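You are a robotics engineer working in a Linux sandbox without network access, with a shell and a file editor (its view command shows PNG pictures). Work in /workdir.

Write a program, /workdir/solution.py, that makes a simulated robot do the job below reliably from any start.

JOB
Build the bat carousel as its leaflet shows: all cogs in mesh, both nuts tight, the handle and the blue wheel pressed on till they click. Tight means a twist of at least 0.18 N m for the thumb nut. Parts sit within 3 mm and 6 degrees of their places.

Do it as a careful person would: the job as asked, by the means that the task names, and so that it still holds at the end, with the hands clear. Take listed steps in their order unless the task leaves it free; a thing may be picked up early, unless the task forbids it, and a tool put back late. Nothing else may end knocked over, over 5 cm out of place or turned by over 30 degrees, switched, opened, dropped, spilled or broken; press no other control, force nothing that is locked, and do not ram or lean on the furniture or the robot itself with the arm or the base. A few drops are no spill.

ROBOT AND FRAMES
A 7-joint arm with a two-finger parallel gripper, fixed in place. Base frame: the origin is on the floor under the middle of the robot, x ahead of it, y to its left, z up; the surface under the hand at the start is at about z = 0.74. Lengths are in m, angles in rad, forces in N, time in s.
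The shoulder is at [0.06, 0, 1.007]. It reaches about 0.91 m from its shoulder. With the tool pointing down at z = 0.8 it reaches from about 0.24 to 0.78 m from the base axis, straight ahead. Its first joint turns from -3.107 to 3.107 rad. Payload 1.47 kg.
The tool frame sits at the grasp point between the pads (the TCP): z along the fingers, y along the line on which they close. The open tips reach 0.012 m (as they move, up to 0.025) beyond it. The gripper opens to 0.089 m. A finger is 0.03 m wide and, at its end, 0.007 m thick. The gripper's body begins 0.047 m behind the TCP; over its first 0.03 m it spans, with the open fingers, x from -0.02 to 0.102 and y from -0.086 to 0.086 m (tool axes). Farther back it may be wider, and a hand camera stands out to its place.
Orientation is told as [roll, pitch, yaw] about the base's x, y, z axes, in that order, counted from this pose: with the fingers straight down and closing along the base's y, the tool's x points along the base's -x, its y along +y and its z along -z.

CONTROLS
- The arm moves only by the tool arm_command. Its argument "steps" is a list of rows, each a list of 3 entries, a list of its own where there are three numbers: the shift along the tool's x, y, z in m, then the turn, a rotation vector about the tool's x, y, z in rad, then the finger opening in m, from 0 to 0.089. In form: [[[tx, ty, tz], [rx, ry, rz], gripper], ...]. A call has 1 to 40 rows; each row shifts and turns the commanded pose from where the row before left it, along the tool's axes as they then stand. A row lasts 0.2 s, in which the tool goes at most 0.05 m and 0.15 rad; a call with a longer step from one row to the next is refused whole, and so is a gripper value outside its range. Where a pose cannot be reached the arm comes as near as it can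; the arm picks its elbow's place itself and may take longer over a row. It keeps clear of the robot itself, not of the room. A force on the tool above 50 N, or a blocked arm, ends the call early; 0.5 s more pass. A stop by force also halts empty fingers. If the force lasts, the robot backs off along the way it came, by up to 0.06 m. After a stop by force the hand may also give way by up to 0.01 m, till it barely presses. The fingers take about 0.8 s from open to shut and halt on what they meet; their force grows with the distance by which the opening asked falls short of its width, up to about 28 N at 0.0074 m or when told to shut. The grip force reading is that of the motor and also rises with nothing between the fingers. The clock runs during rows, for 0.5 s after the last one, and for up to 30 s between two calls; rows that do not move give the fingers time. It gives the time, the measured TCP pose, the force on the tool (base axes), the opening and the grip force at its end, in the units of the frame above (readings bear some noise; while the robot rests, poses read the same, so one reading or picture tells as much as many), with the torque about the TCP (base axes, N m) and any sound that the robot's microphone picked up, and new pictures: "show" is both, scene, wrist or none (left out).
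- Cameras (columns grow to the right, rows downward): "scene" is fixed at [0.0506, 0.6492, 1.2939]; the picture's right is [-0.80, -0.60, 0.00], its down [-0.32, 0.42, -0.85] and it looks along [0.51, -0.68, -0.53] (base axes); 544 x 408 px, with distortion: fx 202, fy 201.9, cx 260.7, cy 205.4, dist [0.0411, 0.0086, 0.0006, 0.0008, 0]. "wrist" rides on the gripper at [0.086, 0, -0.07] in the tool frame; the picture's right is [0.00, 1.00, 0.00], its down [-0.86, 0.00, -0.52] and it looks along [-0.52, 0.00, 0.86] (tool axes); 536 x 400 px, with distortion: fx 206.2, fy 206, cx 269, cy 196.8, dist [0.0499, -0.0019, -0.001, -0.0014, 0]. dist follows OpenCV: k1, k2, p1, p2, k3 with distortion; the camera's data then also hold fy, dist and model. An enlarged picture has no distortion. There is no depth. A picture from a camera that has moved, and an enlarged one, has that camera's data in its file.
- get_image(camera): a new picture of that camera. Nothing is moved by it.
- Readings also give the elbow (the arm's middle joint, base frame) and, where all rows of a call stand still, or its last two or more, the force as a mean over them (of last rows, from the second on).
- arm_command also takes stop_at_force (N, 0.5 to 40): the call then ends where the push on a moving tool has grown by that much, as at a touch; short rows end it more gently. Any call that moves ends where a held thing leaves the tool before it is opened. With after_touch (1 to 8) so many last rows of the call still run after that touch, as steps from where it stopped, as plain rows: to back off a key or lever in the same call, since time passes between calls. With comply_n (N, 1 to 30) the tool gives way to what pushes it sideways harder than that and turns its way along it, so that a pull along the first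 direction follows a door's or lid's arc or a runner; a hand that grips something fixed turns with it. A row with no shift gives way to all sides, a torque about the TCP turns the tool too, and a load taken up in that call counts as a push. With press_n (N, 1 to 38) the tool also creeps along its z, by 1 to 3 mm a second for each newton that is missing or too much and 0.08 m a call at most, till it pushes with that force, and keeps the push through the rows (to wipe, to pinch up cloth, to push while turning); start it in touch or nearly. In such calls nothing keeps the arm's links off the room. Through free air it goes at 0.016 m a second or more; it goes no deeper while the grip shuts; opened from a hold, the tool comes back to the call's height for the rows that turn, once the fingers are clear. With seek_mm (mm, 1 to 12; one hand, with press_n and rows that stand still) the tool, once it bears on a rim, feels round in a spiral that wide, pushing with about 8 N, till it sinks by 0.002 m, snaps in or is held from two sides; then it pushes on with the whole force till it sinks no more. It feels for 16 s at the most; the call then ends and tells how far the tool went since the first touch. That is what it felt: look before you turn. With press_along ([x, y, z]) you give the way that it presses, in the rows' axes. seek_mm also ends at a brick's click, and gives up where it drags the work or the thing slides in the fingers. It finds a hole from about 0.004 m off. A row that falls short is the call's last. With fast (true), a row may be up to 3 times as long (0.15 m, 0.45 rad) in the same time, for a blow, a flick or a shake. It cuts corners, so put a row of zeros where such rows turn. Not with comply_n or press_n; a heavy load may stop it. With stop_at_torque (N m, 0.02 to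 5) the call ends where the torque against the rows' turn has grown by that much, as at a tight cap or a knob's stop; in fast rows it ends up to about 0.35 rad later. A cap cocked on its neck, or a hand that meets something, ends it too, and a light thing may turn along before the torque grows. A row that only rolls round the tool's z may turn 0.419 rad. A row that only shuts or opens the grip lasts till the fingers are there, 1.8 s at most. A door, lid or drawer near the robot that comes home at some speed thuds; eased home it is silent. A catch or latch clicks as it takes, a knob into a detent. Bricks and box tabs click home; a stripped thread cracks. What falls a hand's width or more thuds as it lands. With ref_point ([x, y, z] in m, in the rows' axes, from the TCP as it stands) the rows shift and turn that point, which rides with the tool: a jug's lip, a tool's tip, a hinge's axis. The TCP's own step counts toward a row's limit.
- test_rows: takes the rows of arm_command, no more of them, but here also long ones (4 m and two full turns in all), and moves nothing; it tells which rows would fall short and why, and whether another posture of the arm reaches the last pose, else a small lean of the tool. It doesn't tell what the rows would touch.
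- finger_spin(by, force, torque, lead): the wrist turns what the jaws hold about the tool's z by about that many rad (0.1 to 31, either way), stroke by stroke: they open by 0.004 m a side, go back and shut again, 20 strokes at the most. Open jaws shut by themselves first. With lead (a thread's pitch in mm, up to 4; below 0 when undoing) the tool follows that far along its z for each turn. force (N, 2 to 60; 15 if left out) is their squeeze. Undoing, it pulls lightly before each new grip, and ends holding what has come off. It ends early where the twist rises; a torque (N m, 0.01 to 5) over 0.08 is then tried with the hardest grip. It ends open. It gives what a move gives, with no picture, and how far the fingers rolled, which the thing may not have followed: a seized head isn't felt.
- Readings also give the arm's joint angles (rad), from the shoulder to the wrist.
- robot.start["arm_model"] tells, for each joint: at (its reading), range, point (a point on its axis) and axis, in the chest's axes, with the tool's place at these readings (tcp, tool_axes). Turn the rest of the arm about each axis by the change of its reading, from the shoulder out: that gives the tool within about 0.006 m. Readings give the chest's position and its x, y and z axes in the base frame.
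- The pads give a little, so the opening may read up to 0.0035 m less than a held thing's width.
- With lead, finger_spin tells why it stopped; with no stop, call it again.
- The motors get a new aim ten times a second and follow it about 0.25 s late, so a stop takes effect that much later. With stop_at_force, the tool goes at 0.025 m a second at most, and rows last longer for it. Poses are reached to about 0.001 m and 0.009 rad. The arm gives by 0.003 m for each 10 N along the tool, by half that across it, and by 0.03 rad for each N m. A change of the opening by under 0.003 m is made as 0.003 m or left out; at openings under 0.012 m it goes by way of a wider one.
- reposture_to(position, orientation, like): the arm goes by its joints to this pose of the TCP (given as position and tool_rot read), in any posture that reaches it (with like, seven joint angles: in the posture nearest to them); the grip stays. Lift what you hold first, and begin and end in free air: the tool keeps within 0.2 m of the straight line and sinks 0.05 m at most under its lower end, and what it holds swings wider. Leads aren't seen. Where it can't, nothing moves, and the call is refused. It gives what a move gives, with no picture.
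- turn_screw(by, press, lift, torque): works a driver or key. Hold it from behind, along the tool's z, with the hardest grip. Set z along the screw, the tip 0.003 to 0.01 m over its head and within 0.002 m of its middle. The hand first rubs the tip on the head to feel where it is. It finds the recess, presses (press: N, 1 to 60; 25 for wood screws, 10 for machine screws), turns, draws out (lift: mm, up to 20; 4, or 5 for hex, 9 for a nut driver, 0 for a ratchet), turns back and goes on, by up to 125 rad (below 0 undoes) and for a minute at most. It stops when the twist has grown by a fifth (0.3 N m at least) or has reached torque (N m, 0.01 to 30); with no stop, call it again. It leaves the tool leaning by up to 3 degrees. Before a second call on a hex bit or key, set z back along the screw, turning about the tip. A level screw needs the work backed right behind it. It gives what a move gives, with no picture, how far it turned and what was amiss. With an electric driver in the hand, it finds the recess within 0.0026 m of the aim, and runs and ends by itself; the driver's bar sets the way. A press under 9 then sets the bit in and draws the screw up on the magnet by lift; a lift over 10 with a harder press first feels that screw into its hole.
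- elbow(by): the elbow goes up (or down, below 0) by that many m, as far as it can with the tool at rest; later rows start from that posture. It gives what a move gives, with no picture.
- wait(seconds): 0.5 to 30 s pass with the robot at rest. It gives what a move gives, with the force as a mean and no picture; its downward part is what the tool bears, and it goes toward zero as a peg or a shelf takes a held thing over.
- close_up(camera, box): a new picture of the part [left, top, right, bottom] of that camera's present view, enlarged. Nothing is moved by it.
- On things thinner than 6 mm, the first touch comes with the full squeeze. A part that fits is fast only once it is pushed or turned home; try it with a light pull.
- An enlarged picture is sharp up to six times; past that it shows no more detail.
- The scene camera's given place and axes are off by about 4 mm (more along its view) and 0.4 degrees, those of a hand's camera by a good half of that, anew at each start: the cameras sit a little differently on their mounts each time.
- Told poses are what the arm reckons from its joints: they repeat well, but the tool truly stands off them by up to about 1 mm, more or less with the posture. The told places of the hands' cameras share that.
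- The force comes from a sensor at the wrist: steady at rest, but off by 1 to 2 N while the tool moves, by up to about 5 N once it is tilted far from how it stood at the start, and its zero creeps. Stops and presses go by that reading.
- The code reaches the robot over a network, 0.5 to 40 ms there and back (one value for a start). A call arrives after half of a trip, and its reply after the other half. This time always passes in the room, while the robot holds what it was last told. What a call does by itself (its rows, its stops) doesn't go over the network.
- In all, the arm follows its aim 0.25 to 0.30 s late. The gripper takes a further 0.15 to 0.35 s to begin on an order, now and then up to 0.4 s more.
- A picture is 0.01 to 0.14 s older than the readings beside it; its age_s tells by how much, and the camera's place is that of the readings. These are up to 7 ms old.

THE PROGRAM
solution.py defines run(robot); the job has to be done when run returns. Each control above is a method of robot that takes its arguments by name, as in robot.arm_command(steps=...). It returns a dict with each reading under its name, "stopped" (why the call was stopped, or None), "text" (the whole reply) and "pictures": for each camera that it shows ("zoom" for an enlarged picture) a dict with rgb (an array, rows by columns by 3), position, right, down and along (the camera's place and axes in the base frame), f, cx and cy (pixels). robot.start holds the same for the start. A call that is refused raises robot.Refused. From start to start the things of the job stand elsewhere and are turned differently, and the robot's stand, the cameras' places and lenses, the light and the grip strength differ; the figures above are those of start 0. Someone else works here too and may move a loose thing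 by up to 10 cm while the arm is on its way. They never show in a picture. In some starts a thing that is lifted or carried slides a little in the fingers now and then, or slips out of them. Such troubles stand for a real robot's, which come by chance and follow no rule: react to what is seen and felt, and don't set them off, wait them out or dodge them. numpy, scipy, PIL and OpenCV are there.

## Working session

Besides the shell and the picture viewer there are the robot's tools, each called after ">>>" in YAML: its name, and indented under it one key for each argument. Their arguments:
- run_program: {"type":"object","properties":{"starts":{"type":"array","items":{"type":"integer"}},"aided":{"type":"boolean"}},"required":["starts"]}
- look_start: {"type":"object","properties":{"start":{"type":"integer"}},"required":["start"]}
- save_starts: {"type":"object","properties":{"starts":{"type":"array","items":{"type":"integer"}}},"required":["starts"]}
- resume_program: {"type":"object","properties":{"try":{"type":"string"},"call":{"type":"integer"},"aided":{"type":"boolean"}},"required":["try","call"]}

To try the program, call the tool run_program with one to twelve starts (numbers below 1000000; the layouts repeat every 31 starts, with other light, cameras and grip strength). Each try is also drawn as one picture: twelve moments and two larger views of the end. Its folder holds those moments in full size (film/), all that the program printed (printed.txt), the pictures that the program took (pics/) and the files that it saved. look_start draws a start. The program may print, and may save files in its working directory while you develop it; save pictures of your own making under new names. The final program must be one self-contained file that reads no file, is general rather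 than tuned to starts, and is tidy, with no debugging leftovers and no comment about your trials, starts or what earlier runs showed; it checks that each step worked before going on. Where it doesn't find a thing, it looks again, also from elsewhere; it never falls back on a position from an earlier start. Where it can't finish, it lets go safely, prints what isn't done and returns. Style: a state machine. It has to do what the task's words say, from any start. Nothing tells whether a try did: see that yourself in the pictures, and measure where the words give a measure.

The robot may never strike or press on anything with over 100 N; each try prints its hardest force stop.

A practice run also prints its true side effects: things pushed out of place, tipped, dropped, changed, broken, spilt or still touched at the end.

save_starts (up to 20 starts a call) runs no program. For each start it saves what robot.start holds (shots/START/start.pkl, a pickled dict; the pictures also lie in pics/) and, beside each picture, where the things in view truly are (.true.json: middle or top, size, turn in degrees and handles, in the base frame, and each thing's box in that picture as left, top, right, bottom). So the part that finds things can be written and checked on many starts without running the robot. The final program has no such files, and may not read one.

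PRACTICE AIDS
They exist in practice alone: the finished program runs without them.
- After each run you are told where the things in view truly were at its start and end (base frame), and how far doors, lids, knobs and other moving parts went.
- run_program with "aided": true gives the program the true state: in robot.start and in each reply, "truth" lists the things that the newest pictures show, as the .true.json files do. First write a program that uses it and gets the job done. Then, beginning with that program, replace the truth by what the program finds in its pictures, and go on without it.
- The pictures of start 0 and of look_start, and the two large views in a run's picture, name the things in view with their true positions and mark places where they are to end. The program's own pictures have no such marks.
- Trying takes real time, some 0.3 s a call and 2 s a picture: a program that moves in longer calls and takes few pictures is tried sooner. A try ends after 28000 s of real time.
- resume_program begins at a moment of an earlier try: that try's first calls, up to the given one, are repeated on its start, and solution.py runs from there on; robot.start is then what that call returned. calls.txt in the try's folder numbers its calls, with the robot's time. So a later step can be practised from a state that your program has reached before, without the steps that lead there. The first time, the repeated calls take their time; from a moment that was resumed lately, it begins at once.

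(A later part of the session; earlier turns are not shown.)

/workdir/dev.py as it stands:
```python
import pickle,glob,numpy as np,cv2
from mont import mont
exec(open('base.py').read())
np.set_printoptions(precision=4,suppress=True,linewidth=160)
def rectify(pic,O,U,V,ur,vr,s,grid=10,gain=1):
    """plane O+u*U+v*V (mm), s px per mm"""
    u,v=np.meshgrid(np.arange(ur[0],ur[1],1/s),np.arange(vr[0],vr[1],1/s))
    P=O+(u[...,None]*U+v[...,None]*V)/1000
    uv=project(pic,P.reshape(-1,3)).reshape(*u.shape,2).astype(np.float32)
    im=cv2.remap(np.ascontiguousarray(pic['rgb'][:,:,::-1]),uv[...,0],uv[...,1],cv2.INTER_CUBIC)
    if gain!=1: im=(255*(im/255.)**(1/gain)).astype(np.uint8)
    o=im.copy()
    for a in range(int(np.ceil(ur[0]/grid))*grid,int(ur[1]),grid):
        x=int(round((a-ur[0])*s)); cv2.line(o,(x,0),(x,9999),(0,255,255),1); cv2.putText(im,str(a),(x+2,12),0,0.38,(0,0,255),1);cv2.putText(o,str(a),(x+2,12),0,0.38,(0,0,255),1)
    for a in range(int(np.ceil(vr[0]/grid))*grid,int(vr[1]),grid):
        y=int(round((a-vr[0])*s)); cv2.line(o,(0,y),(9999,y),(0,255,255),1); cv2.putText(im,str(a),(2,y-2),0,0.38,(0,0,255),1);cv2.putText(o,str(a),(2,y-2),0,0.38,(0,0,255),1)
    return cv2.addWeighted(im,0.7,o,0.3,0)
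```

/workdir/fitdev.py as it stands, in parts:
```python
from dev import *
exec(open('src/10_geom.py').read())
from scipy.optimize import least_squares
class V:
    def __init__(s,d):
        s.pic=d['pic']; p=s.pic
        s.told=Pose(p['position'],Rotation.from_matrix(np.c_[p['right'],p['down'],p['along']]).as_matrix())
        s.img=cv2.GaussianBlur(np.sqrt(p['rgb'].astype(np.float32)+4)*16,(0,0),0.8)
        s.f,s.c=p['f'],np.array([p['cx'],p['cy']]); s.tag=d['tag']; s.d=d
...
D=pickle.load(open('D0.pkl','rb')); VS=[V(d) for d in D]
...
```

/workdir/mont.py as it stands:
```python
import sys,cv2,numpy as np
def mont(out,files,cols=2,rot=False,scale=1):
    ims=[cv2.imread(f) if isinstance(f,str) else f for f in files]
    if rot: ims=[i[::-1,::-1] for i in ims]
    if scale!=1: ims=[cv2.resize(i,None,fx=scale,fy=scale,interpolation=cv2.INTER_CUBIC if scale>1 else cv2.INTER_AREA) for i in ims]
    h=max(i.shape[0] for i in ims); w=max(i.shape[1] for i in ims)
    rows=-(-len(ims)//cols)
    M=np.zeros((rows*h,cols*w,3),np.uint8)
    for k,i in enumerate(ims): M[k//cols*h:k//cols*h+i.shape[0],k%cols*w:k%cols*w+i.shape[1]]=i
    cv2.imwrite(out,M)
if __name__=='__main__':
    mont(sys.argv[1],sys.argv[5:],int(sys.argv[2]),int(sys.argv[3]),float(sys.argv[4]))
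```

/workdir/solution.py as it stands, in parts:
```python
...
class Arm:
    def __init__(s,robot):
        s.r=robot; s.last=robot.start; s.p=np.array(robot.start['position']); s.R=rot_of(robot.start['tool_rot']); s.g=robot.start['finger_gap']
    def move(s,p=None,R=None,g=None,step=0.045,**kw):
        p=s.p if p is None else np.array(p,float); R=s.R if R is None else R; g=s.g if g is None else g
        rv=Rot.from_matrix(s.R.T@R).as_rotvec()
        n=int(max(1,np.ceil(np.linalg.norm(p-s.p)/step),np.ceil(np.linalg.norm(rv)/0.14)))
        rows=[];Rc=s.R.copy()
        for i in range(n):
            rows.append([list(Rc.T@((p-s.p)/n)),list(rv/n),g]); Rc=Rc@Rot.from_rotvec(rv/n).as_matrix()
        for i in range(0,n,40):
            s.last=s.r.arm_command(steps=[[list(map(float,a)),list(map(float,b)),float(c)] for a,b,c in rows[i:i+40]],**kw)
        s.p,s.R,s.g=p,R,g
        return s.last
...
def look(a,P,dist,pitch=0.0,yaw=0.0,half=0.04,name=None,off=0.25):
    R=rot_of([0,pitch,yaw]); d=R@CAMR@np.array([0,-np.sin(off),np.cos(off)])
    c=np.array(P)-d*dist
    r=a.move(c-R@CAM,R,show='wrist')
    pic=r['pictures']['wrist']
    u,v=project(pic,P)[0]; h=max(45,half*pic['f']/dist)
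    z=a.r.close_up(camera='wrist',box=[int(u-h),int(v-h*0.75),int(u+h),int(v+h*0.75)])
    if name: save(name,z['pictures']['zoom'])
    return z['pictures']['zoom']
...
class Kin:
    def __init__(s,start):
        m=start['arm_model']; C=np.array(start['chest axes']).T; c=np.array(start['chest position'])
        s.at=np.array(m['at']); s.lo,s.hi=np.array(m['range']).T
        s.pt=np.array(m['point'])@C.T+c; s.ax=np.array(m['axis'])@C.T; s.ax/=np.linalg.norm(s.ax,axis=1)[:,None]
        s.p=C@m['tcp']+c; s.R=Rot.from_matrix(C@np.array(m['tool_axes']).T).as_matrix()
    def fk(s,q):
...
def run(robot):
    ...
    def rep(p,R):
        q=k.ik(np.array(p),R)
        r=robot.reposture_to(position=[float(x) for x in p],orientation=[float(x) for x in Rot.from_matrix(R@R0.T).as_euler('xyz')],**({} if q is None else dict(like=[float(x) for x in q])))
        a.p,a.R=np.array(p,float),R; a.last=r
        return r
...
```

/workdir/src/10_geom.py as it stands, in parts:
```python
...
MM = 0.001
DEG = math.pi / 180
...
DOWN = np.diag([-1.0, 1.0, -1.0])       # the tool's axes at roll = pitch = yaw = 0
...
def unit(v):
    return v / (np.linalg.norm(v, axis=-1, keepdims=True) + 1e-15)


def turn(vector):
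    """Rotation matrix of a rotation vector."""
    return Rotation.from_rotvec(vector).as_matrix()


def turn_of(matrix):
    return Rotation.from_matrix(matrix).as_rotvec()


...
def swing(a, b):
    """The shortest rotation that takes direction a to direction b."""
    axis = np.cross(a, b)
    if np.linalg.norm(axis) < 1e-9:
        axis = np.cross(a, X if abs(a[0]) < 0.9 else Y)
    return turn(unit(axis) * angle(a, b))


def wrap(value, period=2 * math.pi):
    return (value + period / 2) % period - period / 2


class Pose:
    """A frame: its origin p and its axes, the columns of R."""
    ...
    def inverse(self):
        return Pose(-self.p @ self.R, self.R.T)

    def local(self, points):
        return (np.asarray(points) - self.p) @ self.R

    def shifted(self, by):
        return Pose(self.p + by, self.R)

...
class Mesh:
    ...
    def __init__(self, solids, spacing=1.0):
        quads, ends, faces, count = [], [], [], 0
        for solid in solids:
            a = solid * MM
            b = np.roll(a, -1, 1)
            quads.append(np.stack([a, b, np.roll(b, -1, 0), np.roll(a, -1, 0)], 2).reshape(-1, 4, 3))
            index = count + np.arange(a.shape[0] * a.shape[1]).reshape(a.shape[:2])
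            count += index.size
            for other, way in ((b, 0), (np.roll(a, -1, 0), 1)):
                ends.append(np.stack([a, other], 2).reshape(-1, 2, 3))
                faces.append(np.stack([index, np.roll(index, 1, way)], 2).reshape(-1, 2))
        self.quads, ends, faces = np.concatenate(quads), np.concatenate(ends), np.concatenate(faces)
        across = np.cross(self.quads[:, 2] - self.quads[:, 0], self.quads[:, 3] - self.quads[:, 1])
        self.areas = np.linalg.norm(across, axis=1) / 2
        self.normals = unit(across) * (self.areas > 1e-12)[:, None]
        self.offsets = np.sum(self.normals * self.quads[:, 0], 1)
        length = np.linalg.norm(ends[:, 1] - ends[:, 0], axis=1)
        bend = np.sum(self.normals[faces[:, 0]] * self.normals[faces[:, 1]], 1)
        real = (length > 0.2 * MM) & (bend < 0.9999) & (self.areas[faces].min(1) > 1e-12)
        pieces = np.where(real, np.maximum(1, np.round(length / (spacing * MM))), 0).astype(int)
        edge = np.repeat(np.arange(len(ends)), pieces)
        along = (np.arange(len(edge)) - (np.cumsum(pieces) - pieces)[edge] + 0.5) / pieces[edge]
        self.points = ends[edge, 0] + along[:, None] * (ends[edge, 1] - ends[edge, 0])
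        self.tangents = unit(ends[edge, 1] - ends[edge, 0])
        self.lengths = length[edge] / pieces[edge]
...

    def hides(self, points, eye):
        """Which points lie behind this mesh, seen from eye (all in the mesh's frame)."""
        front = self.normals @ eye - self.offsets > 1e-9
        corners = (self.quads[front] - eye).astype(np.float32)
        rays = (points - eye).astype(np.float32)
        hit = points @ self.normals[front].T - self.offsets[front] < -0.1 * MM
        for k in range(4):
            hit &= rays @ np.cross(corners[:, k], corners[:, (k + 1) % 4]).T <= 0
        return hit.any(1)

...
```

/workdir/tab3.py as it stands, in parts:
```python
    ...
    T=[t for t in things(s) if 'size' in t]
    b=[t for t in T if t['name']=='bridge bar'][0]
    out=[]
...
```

```bash
cd /workdir
python3 - <<'E'
s=open('src/10_geom.py').read()
old=s[s.index('        quads, ends, faces, count = [], [], [], 0'):s.index('        length = np.linalg.norm(ends')]
new='''        quads, ends, faces, inner, count = [], [], [], [], 0
        for solid in solids:
            a = solid * MM
            b = np.roll(a, -1, 1)
            quads.append(np.stack([a, b, np.roll(b, -1, 0), np.roll(a, -1, 0)], 2).reshape(-1, 4, 3))
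            core = np.linalg.norm(np.cross(a, b).sum(1), axis=1) < 1e-9
            inner.append(np.repeat(core & np.roll(core, -1), a.shape[1]))
            index = count + np.arange(a.shape[0] * a.shape[1]).reshape(a.shape[:2])
            count += index.size
            for other, way in ((b, 0), (np.roll(a, -1, 0), 1)):
                ends.append(np.stack([a, other], 2).reshape(-1, 2, 3))
                faces.append(np.stack([index, np.roll(index, 1, way)], 2).reshape(-1, 2))
        self.quads, ends, faces = np.concatenate(quads), np.concatenate(ends), np.concatenate(faces)
        across = np.cross(self.quads[:, 2] - self.quads[:, 0], self.quads[:, 3] - self.quads[:, 1])
        self.areas = np.linalg.norm(across, axis=1) / 2 * ~np.concatenate(inner)
        self.normals = unit(across) * (self.areas > 1e-12)[:, None]
        self.offsets = np.sum(self.normals * self.quads[:, 0], 1)
'''
s=s.replace(old,new)
s=s.replace('''    def hides(self''','''    def surface(self, spacing):
        """Points spread over all faces, about spacing apart."""
        points = []
        for a, b, c, d in self.quads[self.areas > 1e-12]:
            u = np.linspace(0, 1, 2 + int(max(math.dist(a, b), math.dist(d, c)) / spacing))[:, None, None]
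            v = np.linspace(0, 1, 2 + int(max(math.dist(a, d), math.dist(b, c)) / spacing))[None, :, None]
            points.append(((a + u * (b - a)) * (1 - v) + (d + u * (c - d)) * v).reshape(-1, 3))
        points = np.concatenate(points)
        return points[np.unique(np.round(points / (0.7 * spacing)), axis=0, return_index=True)[1]]

    def hides(self''')
open('src/10_geom.py','w').write(s)
E
cat > src/20_arm.py <<'E'


# ---------------------------------------------------------------- the arm

CAMERA_MOUNT = Pose((0.0857, 0.0, -0.0703), turn(Y * -31.2 * DEG) @ turn(Z * 90 * DEG))
WIDE_OPEN = 0.089


def tip_reach(opening):
    """How far the finger tips stand beyond the TCP; they swing on links 55 mm long."""
    return math.sqrt(0.055 ** 2 - ((opening - 0.0179) / 2) ** 2) - 0.030


def tool_axes(heading, lean=(0, 0, 0)):
    """The tool turned about the vertical, then leaned by a rotation vector."""
    return turn(lean) @ turn(Z * heading) @ DOWN


class Kinematics:
    """The arm's joints, to tell which poses it reaches with its elbow up."""

    def __init__(self, start):
        model = start["arm_model"]
        chest = Pose(start["chest position"], np.array(start["chest axes"]).T)
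        self.at = np.array(model["at"])
        self.low, self.high = np.array(model["range"]).T + [[0.12], [-0.12]]
        self.low[3] = 0.6               # short of the stretched elbow
        self.points = chest(model["point"])
        self.axes = unit(np.array(model["axis"]) @ chest.R.T)
        self.tool = Pose(chest(model["tcp"]), turn(turn_of(chest.R @ np.array(model["tool_axes"]).T)))
        self.shoulder = self.points[0]

    def bearing(self, point):
        return math.atan2(point[1] - self.shoulder[1], point[0] - self.shoulder[0])

    def forward(self, joints):
        """The tool's pose, and each joint's point and axis."""
        R, t, points, axes = np.eye(3), np.zeros(3), [], []
        for step, point, axis in zip(turn(self.axes * (joints - self.at)[:, None]), self.points, self.axes):
            points.append(R @ point + t)
            axes.append(R @ axis)
            R, t = R @ step, t + R @ (point - step @ point)
        return Pose(t, R) @ self.tool, np.array(points), np.array(axes)

    def solve(self, goal, joints=None):
        """Joint angles for a tool pose, or None."""
        if joints is None:
            joints = np.array([self.bearing(goal.p), 0.2, 0, 1.8, 0, 1.2, 0])
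            left = self.forward(joints)[0].R.T @ goal.R
            joints[6] = math.atan2(left[1, 0] - left[0, 1], left[0, 0] + left[1, 1])
        ease = np.array([1, 1, 0.2, 1, 1, 1, 1])
        for _ in range(25):
            joints = np.clip(joints, self.low, self.high)
            pose, points, axes = self.forward(joints)
            error = np.r_[goal.p - pose.p, 0.3 * turn_of(goal.R @ pose.R.T)]
            if np.linalg.norm(error) < 0.3 * MM:
                return joints
            jacobian = np.r_[np.cross(axes, pose.p - points).T, 0.3 * axes.T] * ease
            step = ease * (jacobian.T @ np.linalg.solve(jacobian @ jacobian.T + 1e-4 * np.eye(6), error))
            joints = joints + step * min(1, 0.5 / np.abs(step).max())
        return None


class Arm:
    """Moves the tool through poses given in the base frame."""

    def __init__(self, robot):
        self.robot = robot
        self.kinematics = Kinematics(robot.start)
        self.reply = robot.start
        self.aim = self.pose
        self.opening = min(self.gap, WIDE_OPEN)
        self.heard = []

    @property
    def pose(self):
        return Pose(self.reply["position"], Rotation.from_euler("xyz", self.reply["tool_rot"]).as_matrix() @ DOWN)

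    @property
    def gap(self):
        return self.reply["finger_gap"]

    @property
    def force(self):
        return np.array(self.reply["force"])

    def call(self, control, **arguments):
        """Any control that moves; afterwards the arm aims at where it stands."""
        self.reply = getattr(self.robot, control)(**arguments)
        self.aim = self.pose
        return self.reply

    def between(self, start, goal, step=0.04, twist=0.13):
        """Poses from start to goal; the tool turns the way round that the last joint allows."""
        def parts(pose):
            lean = swing(-Z, pose.axis)
            flat = lean.T @ pose.R @ DOWN
            behind = self.kinematics.bearing(pose.p) + math.pi
            return np.r_[pose.p, turn_of(lean), behind + wrap(math.atan2(flat[1, 0], flat[0, 0]) - behind)]
        a, b = parts(start), parts(goal)
        if abs(wrap(b[6] - a[6])) < 25 * DEG and math.dist(start.p, goal.p) < 0.05:
            b[6] = a[6] + wrap(b[6] - a[6])
        turning = math.hypot(math.dist(a[3:6], b[3:6]), b[6] - a[6]) * 1.1
        count = max(1, math.ceil(math.dist(a[:3], b[:3]) / step), math.ceil(turning / twist))
        return [Pose(v[:3], tool_axes(v[6], v[3:6])) for v in np.linspace(a, b, count + 1)[1:]]

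    def follow(self, poses, opening=None, **options):
        """Go through the poses, a row each. Tells whether the arm got to the end without a stop."""
        if opening is not None:
            self.opening = float(np.clip(opening, 0, WIDE_OPEN))
        for first in range(0, len(poses), 40):
            rows, last = [], self.aim
            for pose in poses[first:first + 40]:
                step = last.inverse() @ pose
                rows.append([step.p.tolist(), turn_of(step.R).tolist(), self.opening])
                last = pose
            self.call("arm_command", steps=rows, **options)
            if self.reply["stopped"]:
                return False
            if "press_n" not in options and "comply_n" not in options:
                self.aim = last
        return True

    def straight(self, goal, step=0.04, **options):
        return self.follow(self.between(self.aim, goal, step), **options)

    def set_opening(self, opening):
        self.follow([self.aim], opening)

    def reposture(self, goal):
        """Go to a pose by the joints, into the elbow-up posture."""
        joints = self.kinematics.solve(goal)
        like = {} if joints is None else {"like": joints.tolist()}
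        orientation = Rotation.from_matrix(goal.R @ DOWN).as_euler("xyz")
        self.call("reposture_to", position=goal.p.tolist(), orientation=orientation.tolist(), **like)
        if not self.reply["stopped"]:
            self.aim = goal
E
cat > dev_collect.py <<'E'

import pickle
def box_for(robot,arm,P,half):
    pic=robot.start['pictures']['wrist']; cam=arm.pose@CAMERA_MOUNT
    q=cam.local(P); xy=q[:2]/q[2]; k=1+pic['dist'][0]*(xy@xy)
    u,v=xy*k*pic['f']+[pic['cx'],pic['cy']]; H,W=pic['rgb'].shape[:2]
    h=min(max(45,half*pic['f']/q[2]),W/2-3); u=np.clip(u,h,W-h); v=np.clip(v,h*.75,H-h*.75)
    return [int(u-h),int(v-h*0.75),int(u+h),int(v+h*0.75)]
def run(robot):
    arm=Arm(robot); D=[]; truth={}
    def note(r):
        for t in r.get('truth') or []:
            if 'size' in t: truth[(t['name'],round(t['centre'][0],2),round(t['centre'][1],2))]=t
    note(robot.start)
    def snap(tag,box,**k):
        r=robot.close_up(camera='wrist',box=box); note(r); D.append(dict(tag=tag,pic=r['pictures']['zoom'],gap=arm.gap,**k))
    def view(cam_p,R): 
        return Pose(np.array(cam_p)-R@CAMERA_MOUNT.p,R)
    first=True
    for x,ys,lean in ((0.30,(-0.3,0.05,0.4),27),(0.53,(0.4,0.05,-0.3),31)):
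        for y in ys:
            T=view([x,y,1.13],tool_axes(np.pi,-Y*lean*DEG))
            if first: arm.reposture(view([0.42,0.05,1.2],T.R)); r=robot.get_image(camera='wrist'); note(r); snap('over',[0,0,536,400]); first=False
            arm.straight(T)
            snap('tile',[10,5,278,205]); snap('tile',[258,5,526,205])
    b=[t for t in truth.values() if t['name']=='bridge bar'][0]['centre']; c=np.array([b[0]-0.125,b[1],0.79])
    arm.straight(Pose(c+[0,0,0.2],tool_axes(np.pi)))
    for h,lean in ((np.pi,-Y*0.5),(np.pi,Y*0.3),(np.pi/2,X*0.3),(np.pi/2,-Y*0.5),(1.5*np.pi,Y*0.4),(1.5*np.pi,-X*0.3)):
        R=tool_axes(h,lean); arm.straight(Pose(c-R@[0.02,0,0.11],R))
        for y in (-0.07,0.07): snap('calib',box_for(robot,arm,c+[0,y,0],0.065))
    arm.straight(arm.aim.shifted(Z*0.06))
    for t in sorted(truth.values(),key=lambda t:t['centre'][1]):
        if t['name'].startswith(('bat carousel','carousel')): continue
        P=np.array(t['centre']); az=arm.kinematics.bearing(P); r=np.hypot(P[0]-0.06,P[1])
        fwd=np.clip((r-0.35)*1.3,0,0.45); Rz=turn(Z*az)
        for s in (-1,1):
            cam=P+Rz@[-0.26*np.tan(fwd),s*0.13,0.26]
            R=Rz@tool_axes(np.pi,-Y*(fwd+0.25))
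            arm.straight(view(cam,R)); 
            if np.linalg.norm(arm.pose.p-arm.aim.p)>0.003: print('short',t['name'])
            snap('part',box_for(robot,arm,P,0.07 if t['name']!='bridge bar' else 0.17),truth=t)
    pickle.dump((D,list(truth.values())),open('D.pkl','wb'))
E
cat src/10_geom.py src/20_arm.py dev_collect.py > solution.py; python3 -c "
exec(open('solution.py').read()); print(CAMERA_MOUNT.R.T)"
```

```text
[[ 1.89929019e-16  1.00000000e+00  1.15025103e-16]
 [-8.55364260e-01  2.22044605e-16 -5.18027009e-01]
 [-5.18027009e-01  0.00000000e+00  8.55364260e-01]]
```

>>> run_program:
  starts: [1,4,22]
  aided: true

```text
start 1: the program ran to its end; ended at 113 s after 97 calls; force stops 0; side effects: none; picture: runs/009_start1/film.png
truly, at the start (base frame, m): orange cog middle [0.755, 0.397, 0.779], turned -137.0 degrees; white cog middle [0.402, 0.135, 0.751], turned 93.0 degrees; green cog middle [0.527, 0.412, 0.757], turned 172.0 degrees; purple cog middle [0.721, 0.094, 0.779], turned 147.0 degrees; spacer pillar middle [0.673, 0.355, 0.761], turned -46.0 degrees; spacer pillar middle [0.587, 0.229, 0.761], turned -139.0 degrees; bridge bar middle [0.668, 0.07, 0.763], turned -90.0 degrees; flying bat middle [0.693, -0.09, 0.772], turned -90.0 degrees; flying bat middle [0.693, -0.156, 0.772], turned -90.0 degrees; flying bat middle [0.693, -0.222, 0.772], turned -90.0 degrees; thumb nut middle [0.458, -0.075, 0.75], turned 100.0 degrees; thumb nut middle [0.474, -0.151, 0.756], turned 42.0 degrees; winding handle middle [0.725, 0.018, 0.757], turned -17.0 degrees; bat wheel middle [0.598, -0.21, 0.768], turned -90.0 degrees; carousel plinth middle [0.543, 0.07, 0.782], turned -90.0 degrees; bat carousel board middle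 [0.618, 0.07, 0.75], turned -90.0 degrees
truly, at the end (base frame, m): orange cog middle [0.755, 0.397, 0.779], turned -137.0 degrees; white cog middle [0.402, 0.135, 0.751], turned 93.0 degrees; green cog middle [0.527, 0.412, 0.757], turned 172.0 degrees; purple cog middle [0.721, 0.094, 0.779], turned 147.0 degrees; spacer pillar middle [0.673, 0.355, 0.761], turned -46.0 degrees; spacer pillar middle [0.587, 0.229, 0.761], turned -139.0 degrees; bridge bar middle [0.668, 0.07, 0.763], turned -90.0 degrees; flying bat middle [0.693, -0.09, 0.772], turned -90.0 degrees; flying bat middle [0.693, -0.156, 0.772], turned -90.0 degrees; flying bat middle [0.693, -0.222, 0.772], turned -90.0 degrees; thumb nut middle [0.458, -0.075, 0.75], turned 100.0 degrees; thumb nut middle [0.474, -0.151, 0.756], turned 42.0 degrees; winding handle middle [0.725, 0.018, 0.757], turned -17.0 degrees; bat wheel middle [0.598, -0.21, 0.768], turned -90.0 degrees; carousel plinth middle [0.543, 0.07, 0.782], turned -90.0 degrees; bat carousel board middle [0.618, 0.07, 0.75], turned -90.0 degrees
short thumb nut
short bridge bar
short purple cog
short white cog
short white cog
short spacer pillar
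short spacer pillar
short spacer pillar
short spacer pillar
short orange cog
short orange cog
short green cog
short green cog

start 4: the program ran to its end; ended at 110 s after 97 calls; force stops 0; side effects: none; picture: runs/009_start4/film.png
truly, at the start (base frame, m): orange cog middle [0.636, 0.309, 0.779], turned -93.0 degrees; white cog middle [0.348, 0.117, 0.751], turned 106.0 degrees; green cog middle [0.414, 0.294, 0.751], turned -41.0 degrees; purple cog middle [0.755, -0.003, 0.779], turned -99.0 degrees; spacer pillar middle [0.688, 0.298, 0.761], turned 71.0 degrees; spacer pillar middle [0.746, 0.176, 0.761], turned -95.0 degrees; bridge bar middle [0.668, 0.02, 0.763], turned -90.0 degrees; flying bat middle [0.693, -0.14, 0.772], turned -90.0 degrees; flying bat middle [0.693, -0.206, 0.772], turned -90.0 degrees; thumb nut middle [0.458, 0.043, 0.749], turned -154.0 degrees; thumb nut middle [0.411, -0.05, 0.747], turned -128.0 degrees; winding handle middle [0.622, -0.193, 0.757], turned -127.0 degrees; bat wheel middle [0.789, -0.296, 0.759], turned -110.0 degrees; carousel plinth middle [0.543, 0.02, 0.782], turned -90.0 degrees; bat carousel board middle [0.618, 0.02, 0.75], turned -90.0 degrees
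truly, at the end (base frame, m): orange cog middle [0.636, 0.309, 0.779], turned -93.0 degrees; white cog middle [0.348, 0.117, 0.751], turned 106.0 degrees; green cog middle [0.414, 0.294, 0.751], turned -41.0 degrees; purple cog middle [0.755, -0.003, 0.779], turned -99.0 degrees; spacer pillar middle [0.688, 0.298, 0.761], turned 71.0 degrees; spacer pillar middle [0.746, 0.176, 0.761], turned -95.0 degrees; bridge bar middle [0.668, 0.02, 0.763], turned -90.0 degrees; thumb nut middle [0.458, 0.043, 0.749], turned -154.0 degrees; thumb nut middle [0.411, -0.05, 0.747], turned -128.0 degrees; carousel plinth middle [0.543, 0.02, 0.782], turned -90.0 degrees; bat carousel board middle [0.618, 0.02, 0.75], turned -90.0 degrees; bat carousel leaflet middle [0.895, 0.019, 0.873], turned -90.0 degrees
short purple cog
short thumb nut
short thumb nut
short white cog
short spacer pillar
short spacer pillar
short green cog
short green cog
short spacer pillar
short spacer pillar
short orange cog
short orange cog

start 22: the program ran to its end; ended at 101 s after 97 calls; force stops 0; side effects: none; picture: runs/009_start22/film.png
truly, at the start (base frame, m): orange cog middle [0.703, 0.466, 0.776], turned 145.0 degrees; white cog middle [0.472, 0.298, 0.76], turned 33.0 degrees; green cog middle [0.526, 0.444, 0.76], turned 152.0 degrees; purple cog middle [0.737, 0.179, 0.779], turned 142.0 degrees; spacer pillar middle [0.606, 0.472, 0.748], turned -4.0 degrees; spacer pillar middle [0.733, 0.259, 0.761], turned 127.0 degrees; bridge bar middle [0.668, 0.12, 0.763], turned -90.0 degrees; flying bat middle [0.693, -0.04, 0.772], turned -90.0 degrees; flying bat middle [0.693, -0.106, 0.772], turned -90.0 degrees; flying bat middle [0.693, -0.172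, 0.772], turned -90.0 degrees; thumb nut middle [0.469, -0.099, 0.756], turned 58.0 degrees; thumb nut middle [0.527, -0.166, 0.756], turned -91.0 degrees; winding handle middle [0.732, 0.086, 0.757], turned -130.0 degrees; bat wheel middle [0.749, -0.18, 0.768], turned 24.0 degrees; carousel plinth middle [0.543, 0.12, 0.782], turned -90.0 degrees
truly, at the end (base frame, m): orange cog middle [0.703, 0.466, 0.776], turned 145.0 degrees; white cog middle [0.472, 0.298, 0.76], turned 33.0 degrees; green cog middle [0.526, 0.444, 0.76], turned 152.0 degrees; purple cog middle [0.737, 0.179, 0.779], turned 142.0 degrees; spacer pillar middle [0.606, 0.472, 0.748], turned -4.0 degrees; spacer pillar middle [0.733, 0.259, 0.761], turned 127.0 degrees; bridge bar middle [0.668, 0.12, 0.763], turned -90.0 degrees; flying bat middle [0.693, -0.04, 0.772], turned -90.0 degrees; flying bat middle [0.693, -0.106, 0.772], turned -90.0 degrees; flying bat middle [0.693, -0.172, 0.772], turned -90.0 degrees; thumb nut middle [0.469, -0.099, 0.756], turned 58.0 degrees; thumb nut middle [0.527, -0.166, 0.756], turned -91.0 degrees; winding handle middle [0.732, 0.086, 0.757], turned -130.0 degrees; bat wheel middle [0.749, -0.18, 0.768], turned 24.0 degrees; carousel plinth middle [0.543, 0.12, 0.782], turned -90.0 degrees; bat carousel board middle [0.618, 0.12, 0.75], turned -90.0 degrees
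short thumb nut
short winding handle
short bridge bar
short spacer pillar
short white cog
short white cog
short green cog
short green cog
short orange cog
short orange cog
short spacer pillar
short spacer pillar
```

```bash
cd /workdir; mkdir -p data; for s in 1 4 22; do cp runs/009_start$s/D.pkl data/D$s.pkl; done; python3 - <<'E'
from dev import *
D,T=pickle.load(open('data/D22.pkl','rb'))
mont('v/a.png',[d['pic']['rgb'][:,:,::-1] for d in D if d['tag'] in('tile',)],4,0,0.7)
out=[]
for s,names in ((1,('spacer pillar','thumb nut')),(4,('bat wheel','thumb nut')),(22,('spacer pillar','winding handle'))):
    D,T=pickle.load(open(f'data/D{s}.pkl','rb'))
    out+=[d['pic']['rgb'][:,:,::-1] for d in D if d['tag']=='part' and d['truth']['name'] in names][::2][:4]
mont('v/b.png',out,4,1,0.7)
E
```

```text
(no output)
```

View /workdir/v/a.png

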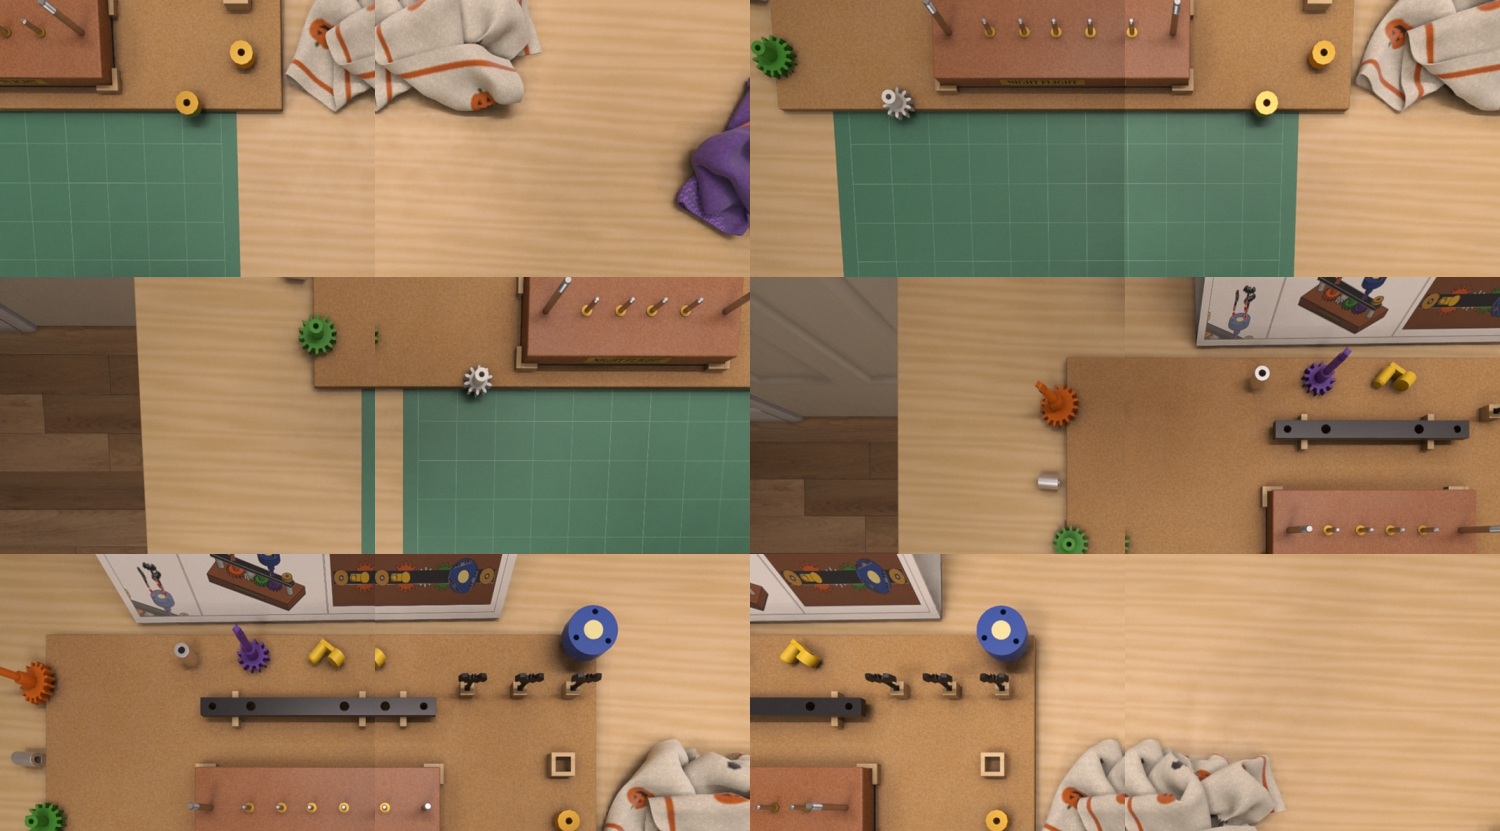

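View /workdir/v/b.png

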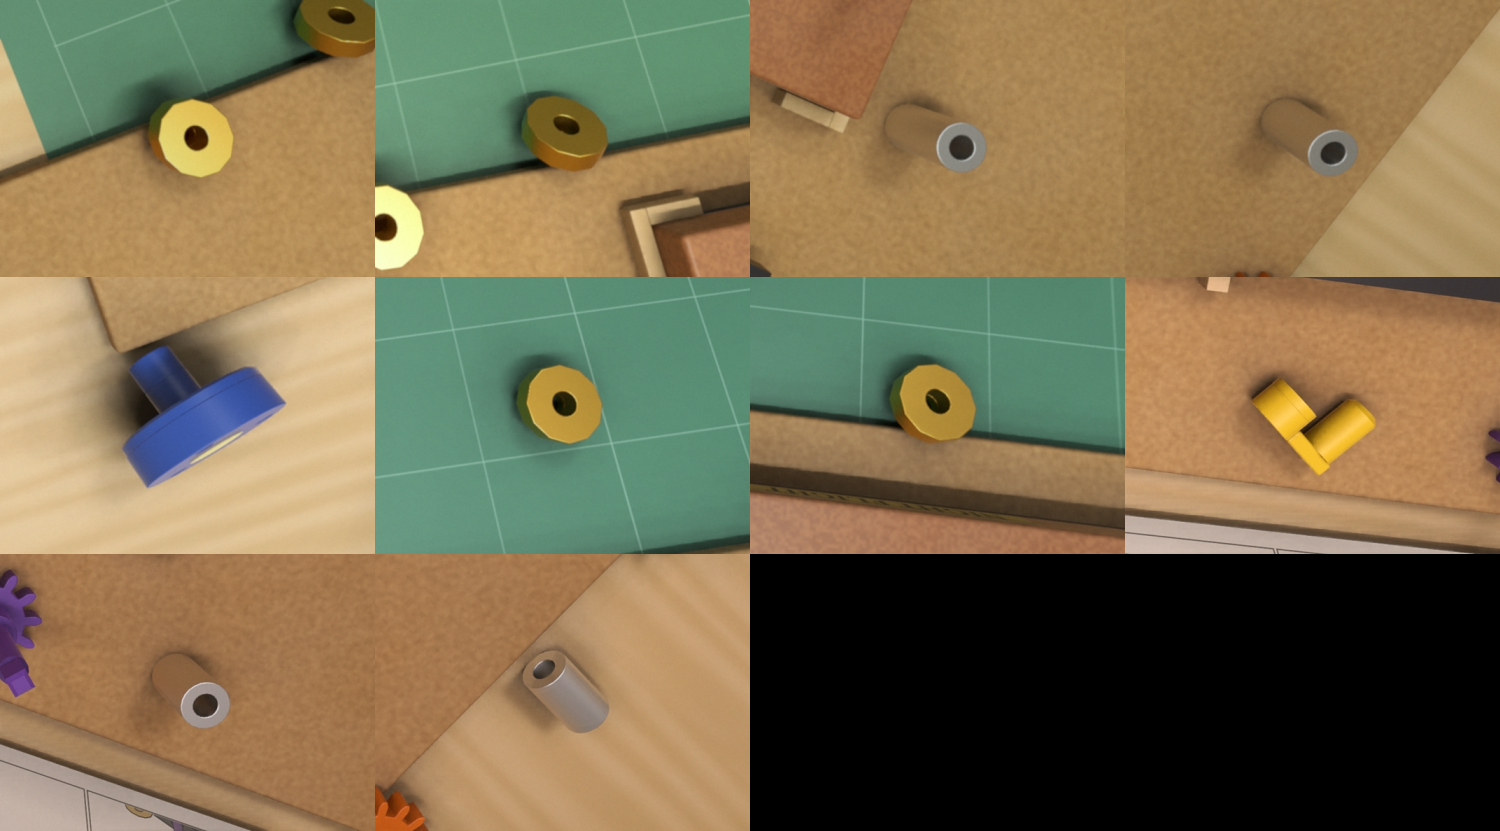

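```bash
cd /workdir
python3 - <<'E'
s=open('src/20_arm.py').read()
s=s.replace('''            if self.reply["stopped"]:
                return False
            if "press_n" not in options and "comply_n" not in options:
                self.aim = last
''','''            if self.reply["stopped"]:
                return False
            if "press_n" not in options and "comply_n" not in options:
                if math.dist(self.pose.p, last.p) > 3 * MM and np.linalg.norm(self.force) < 4:
                    return False
                self.aim = last
''')
open('src/20_arm.py','w').write(s)
s=open('dev_collect.py').read()
s=s.replace("np.clip((r-0.35)*1.3,0,0.45)","np.clip((r-0.47)*1.6,-0.25,0.45)")
s=s.replace("""            arm.straight(view(cam,R)); 
            if np.linalg.norm(arm.pose.p-arm.aim.p)>0.003: print('short',t['name'])""","""            if not arm.straight(view(cam,R)): print('short',t['name'],view(cam,R).p,arm.reply['text'])""")
open('dev_collect.py','w').write(s)
E
cat src/10_geom.py src/20_arm.py dev_collect.py > solution.py
```

```text
(no output)
```

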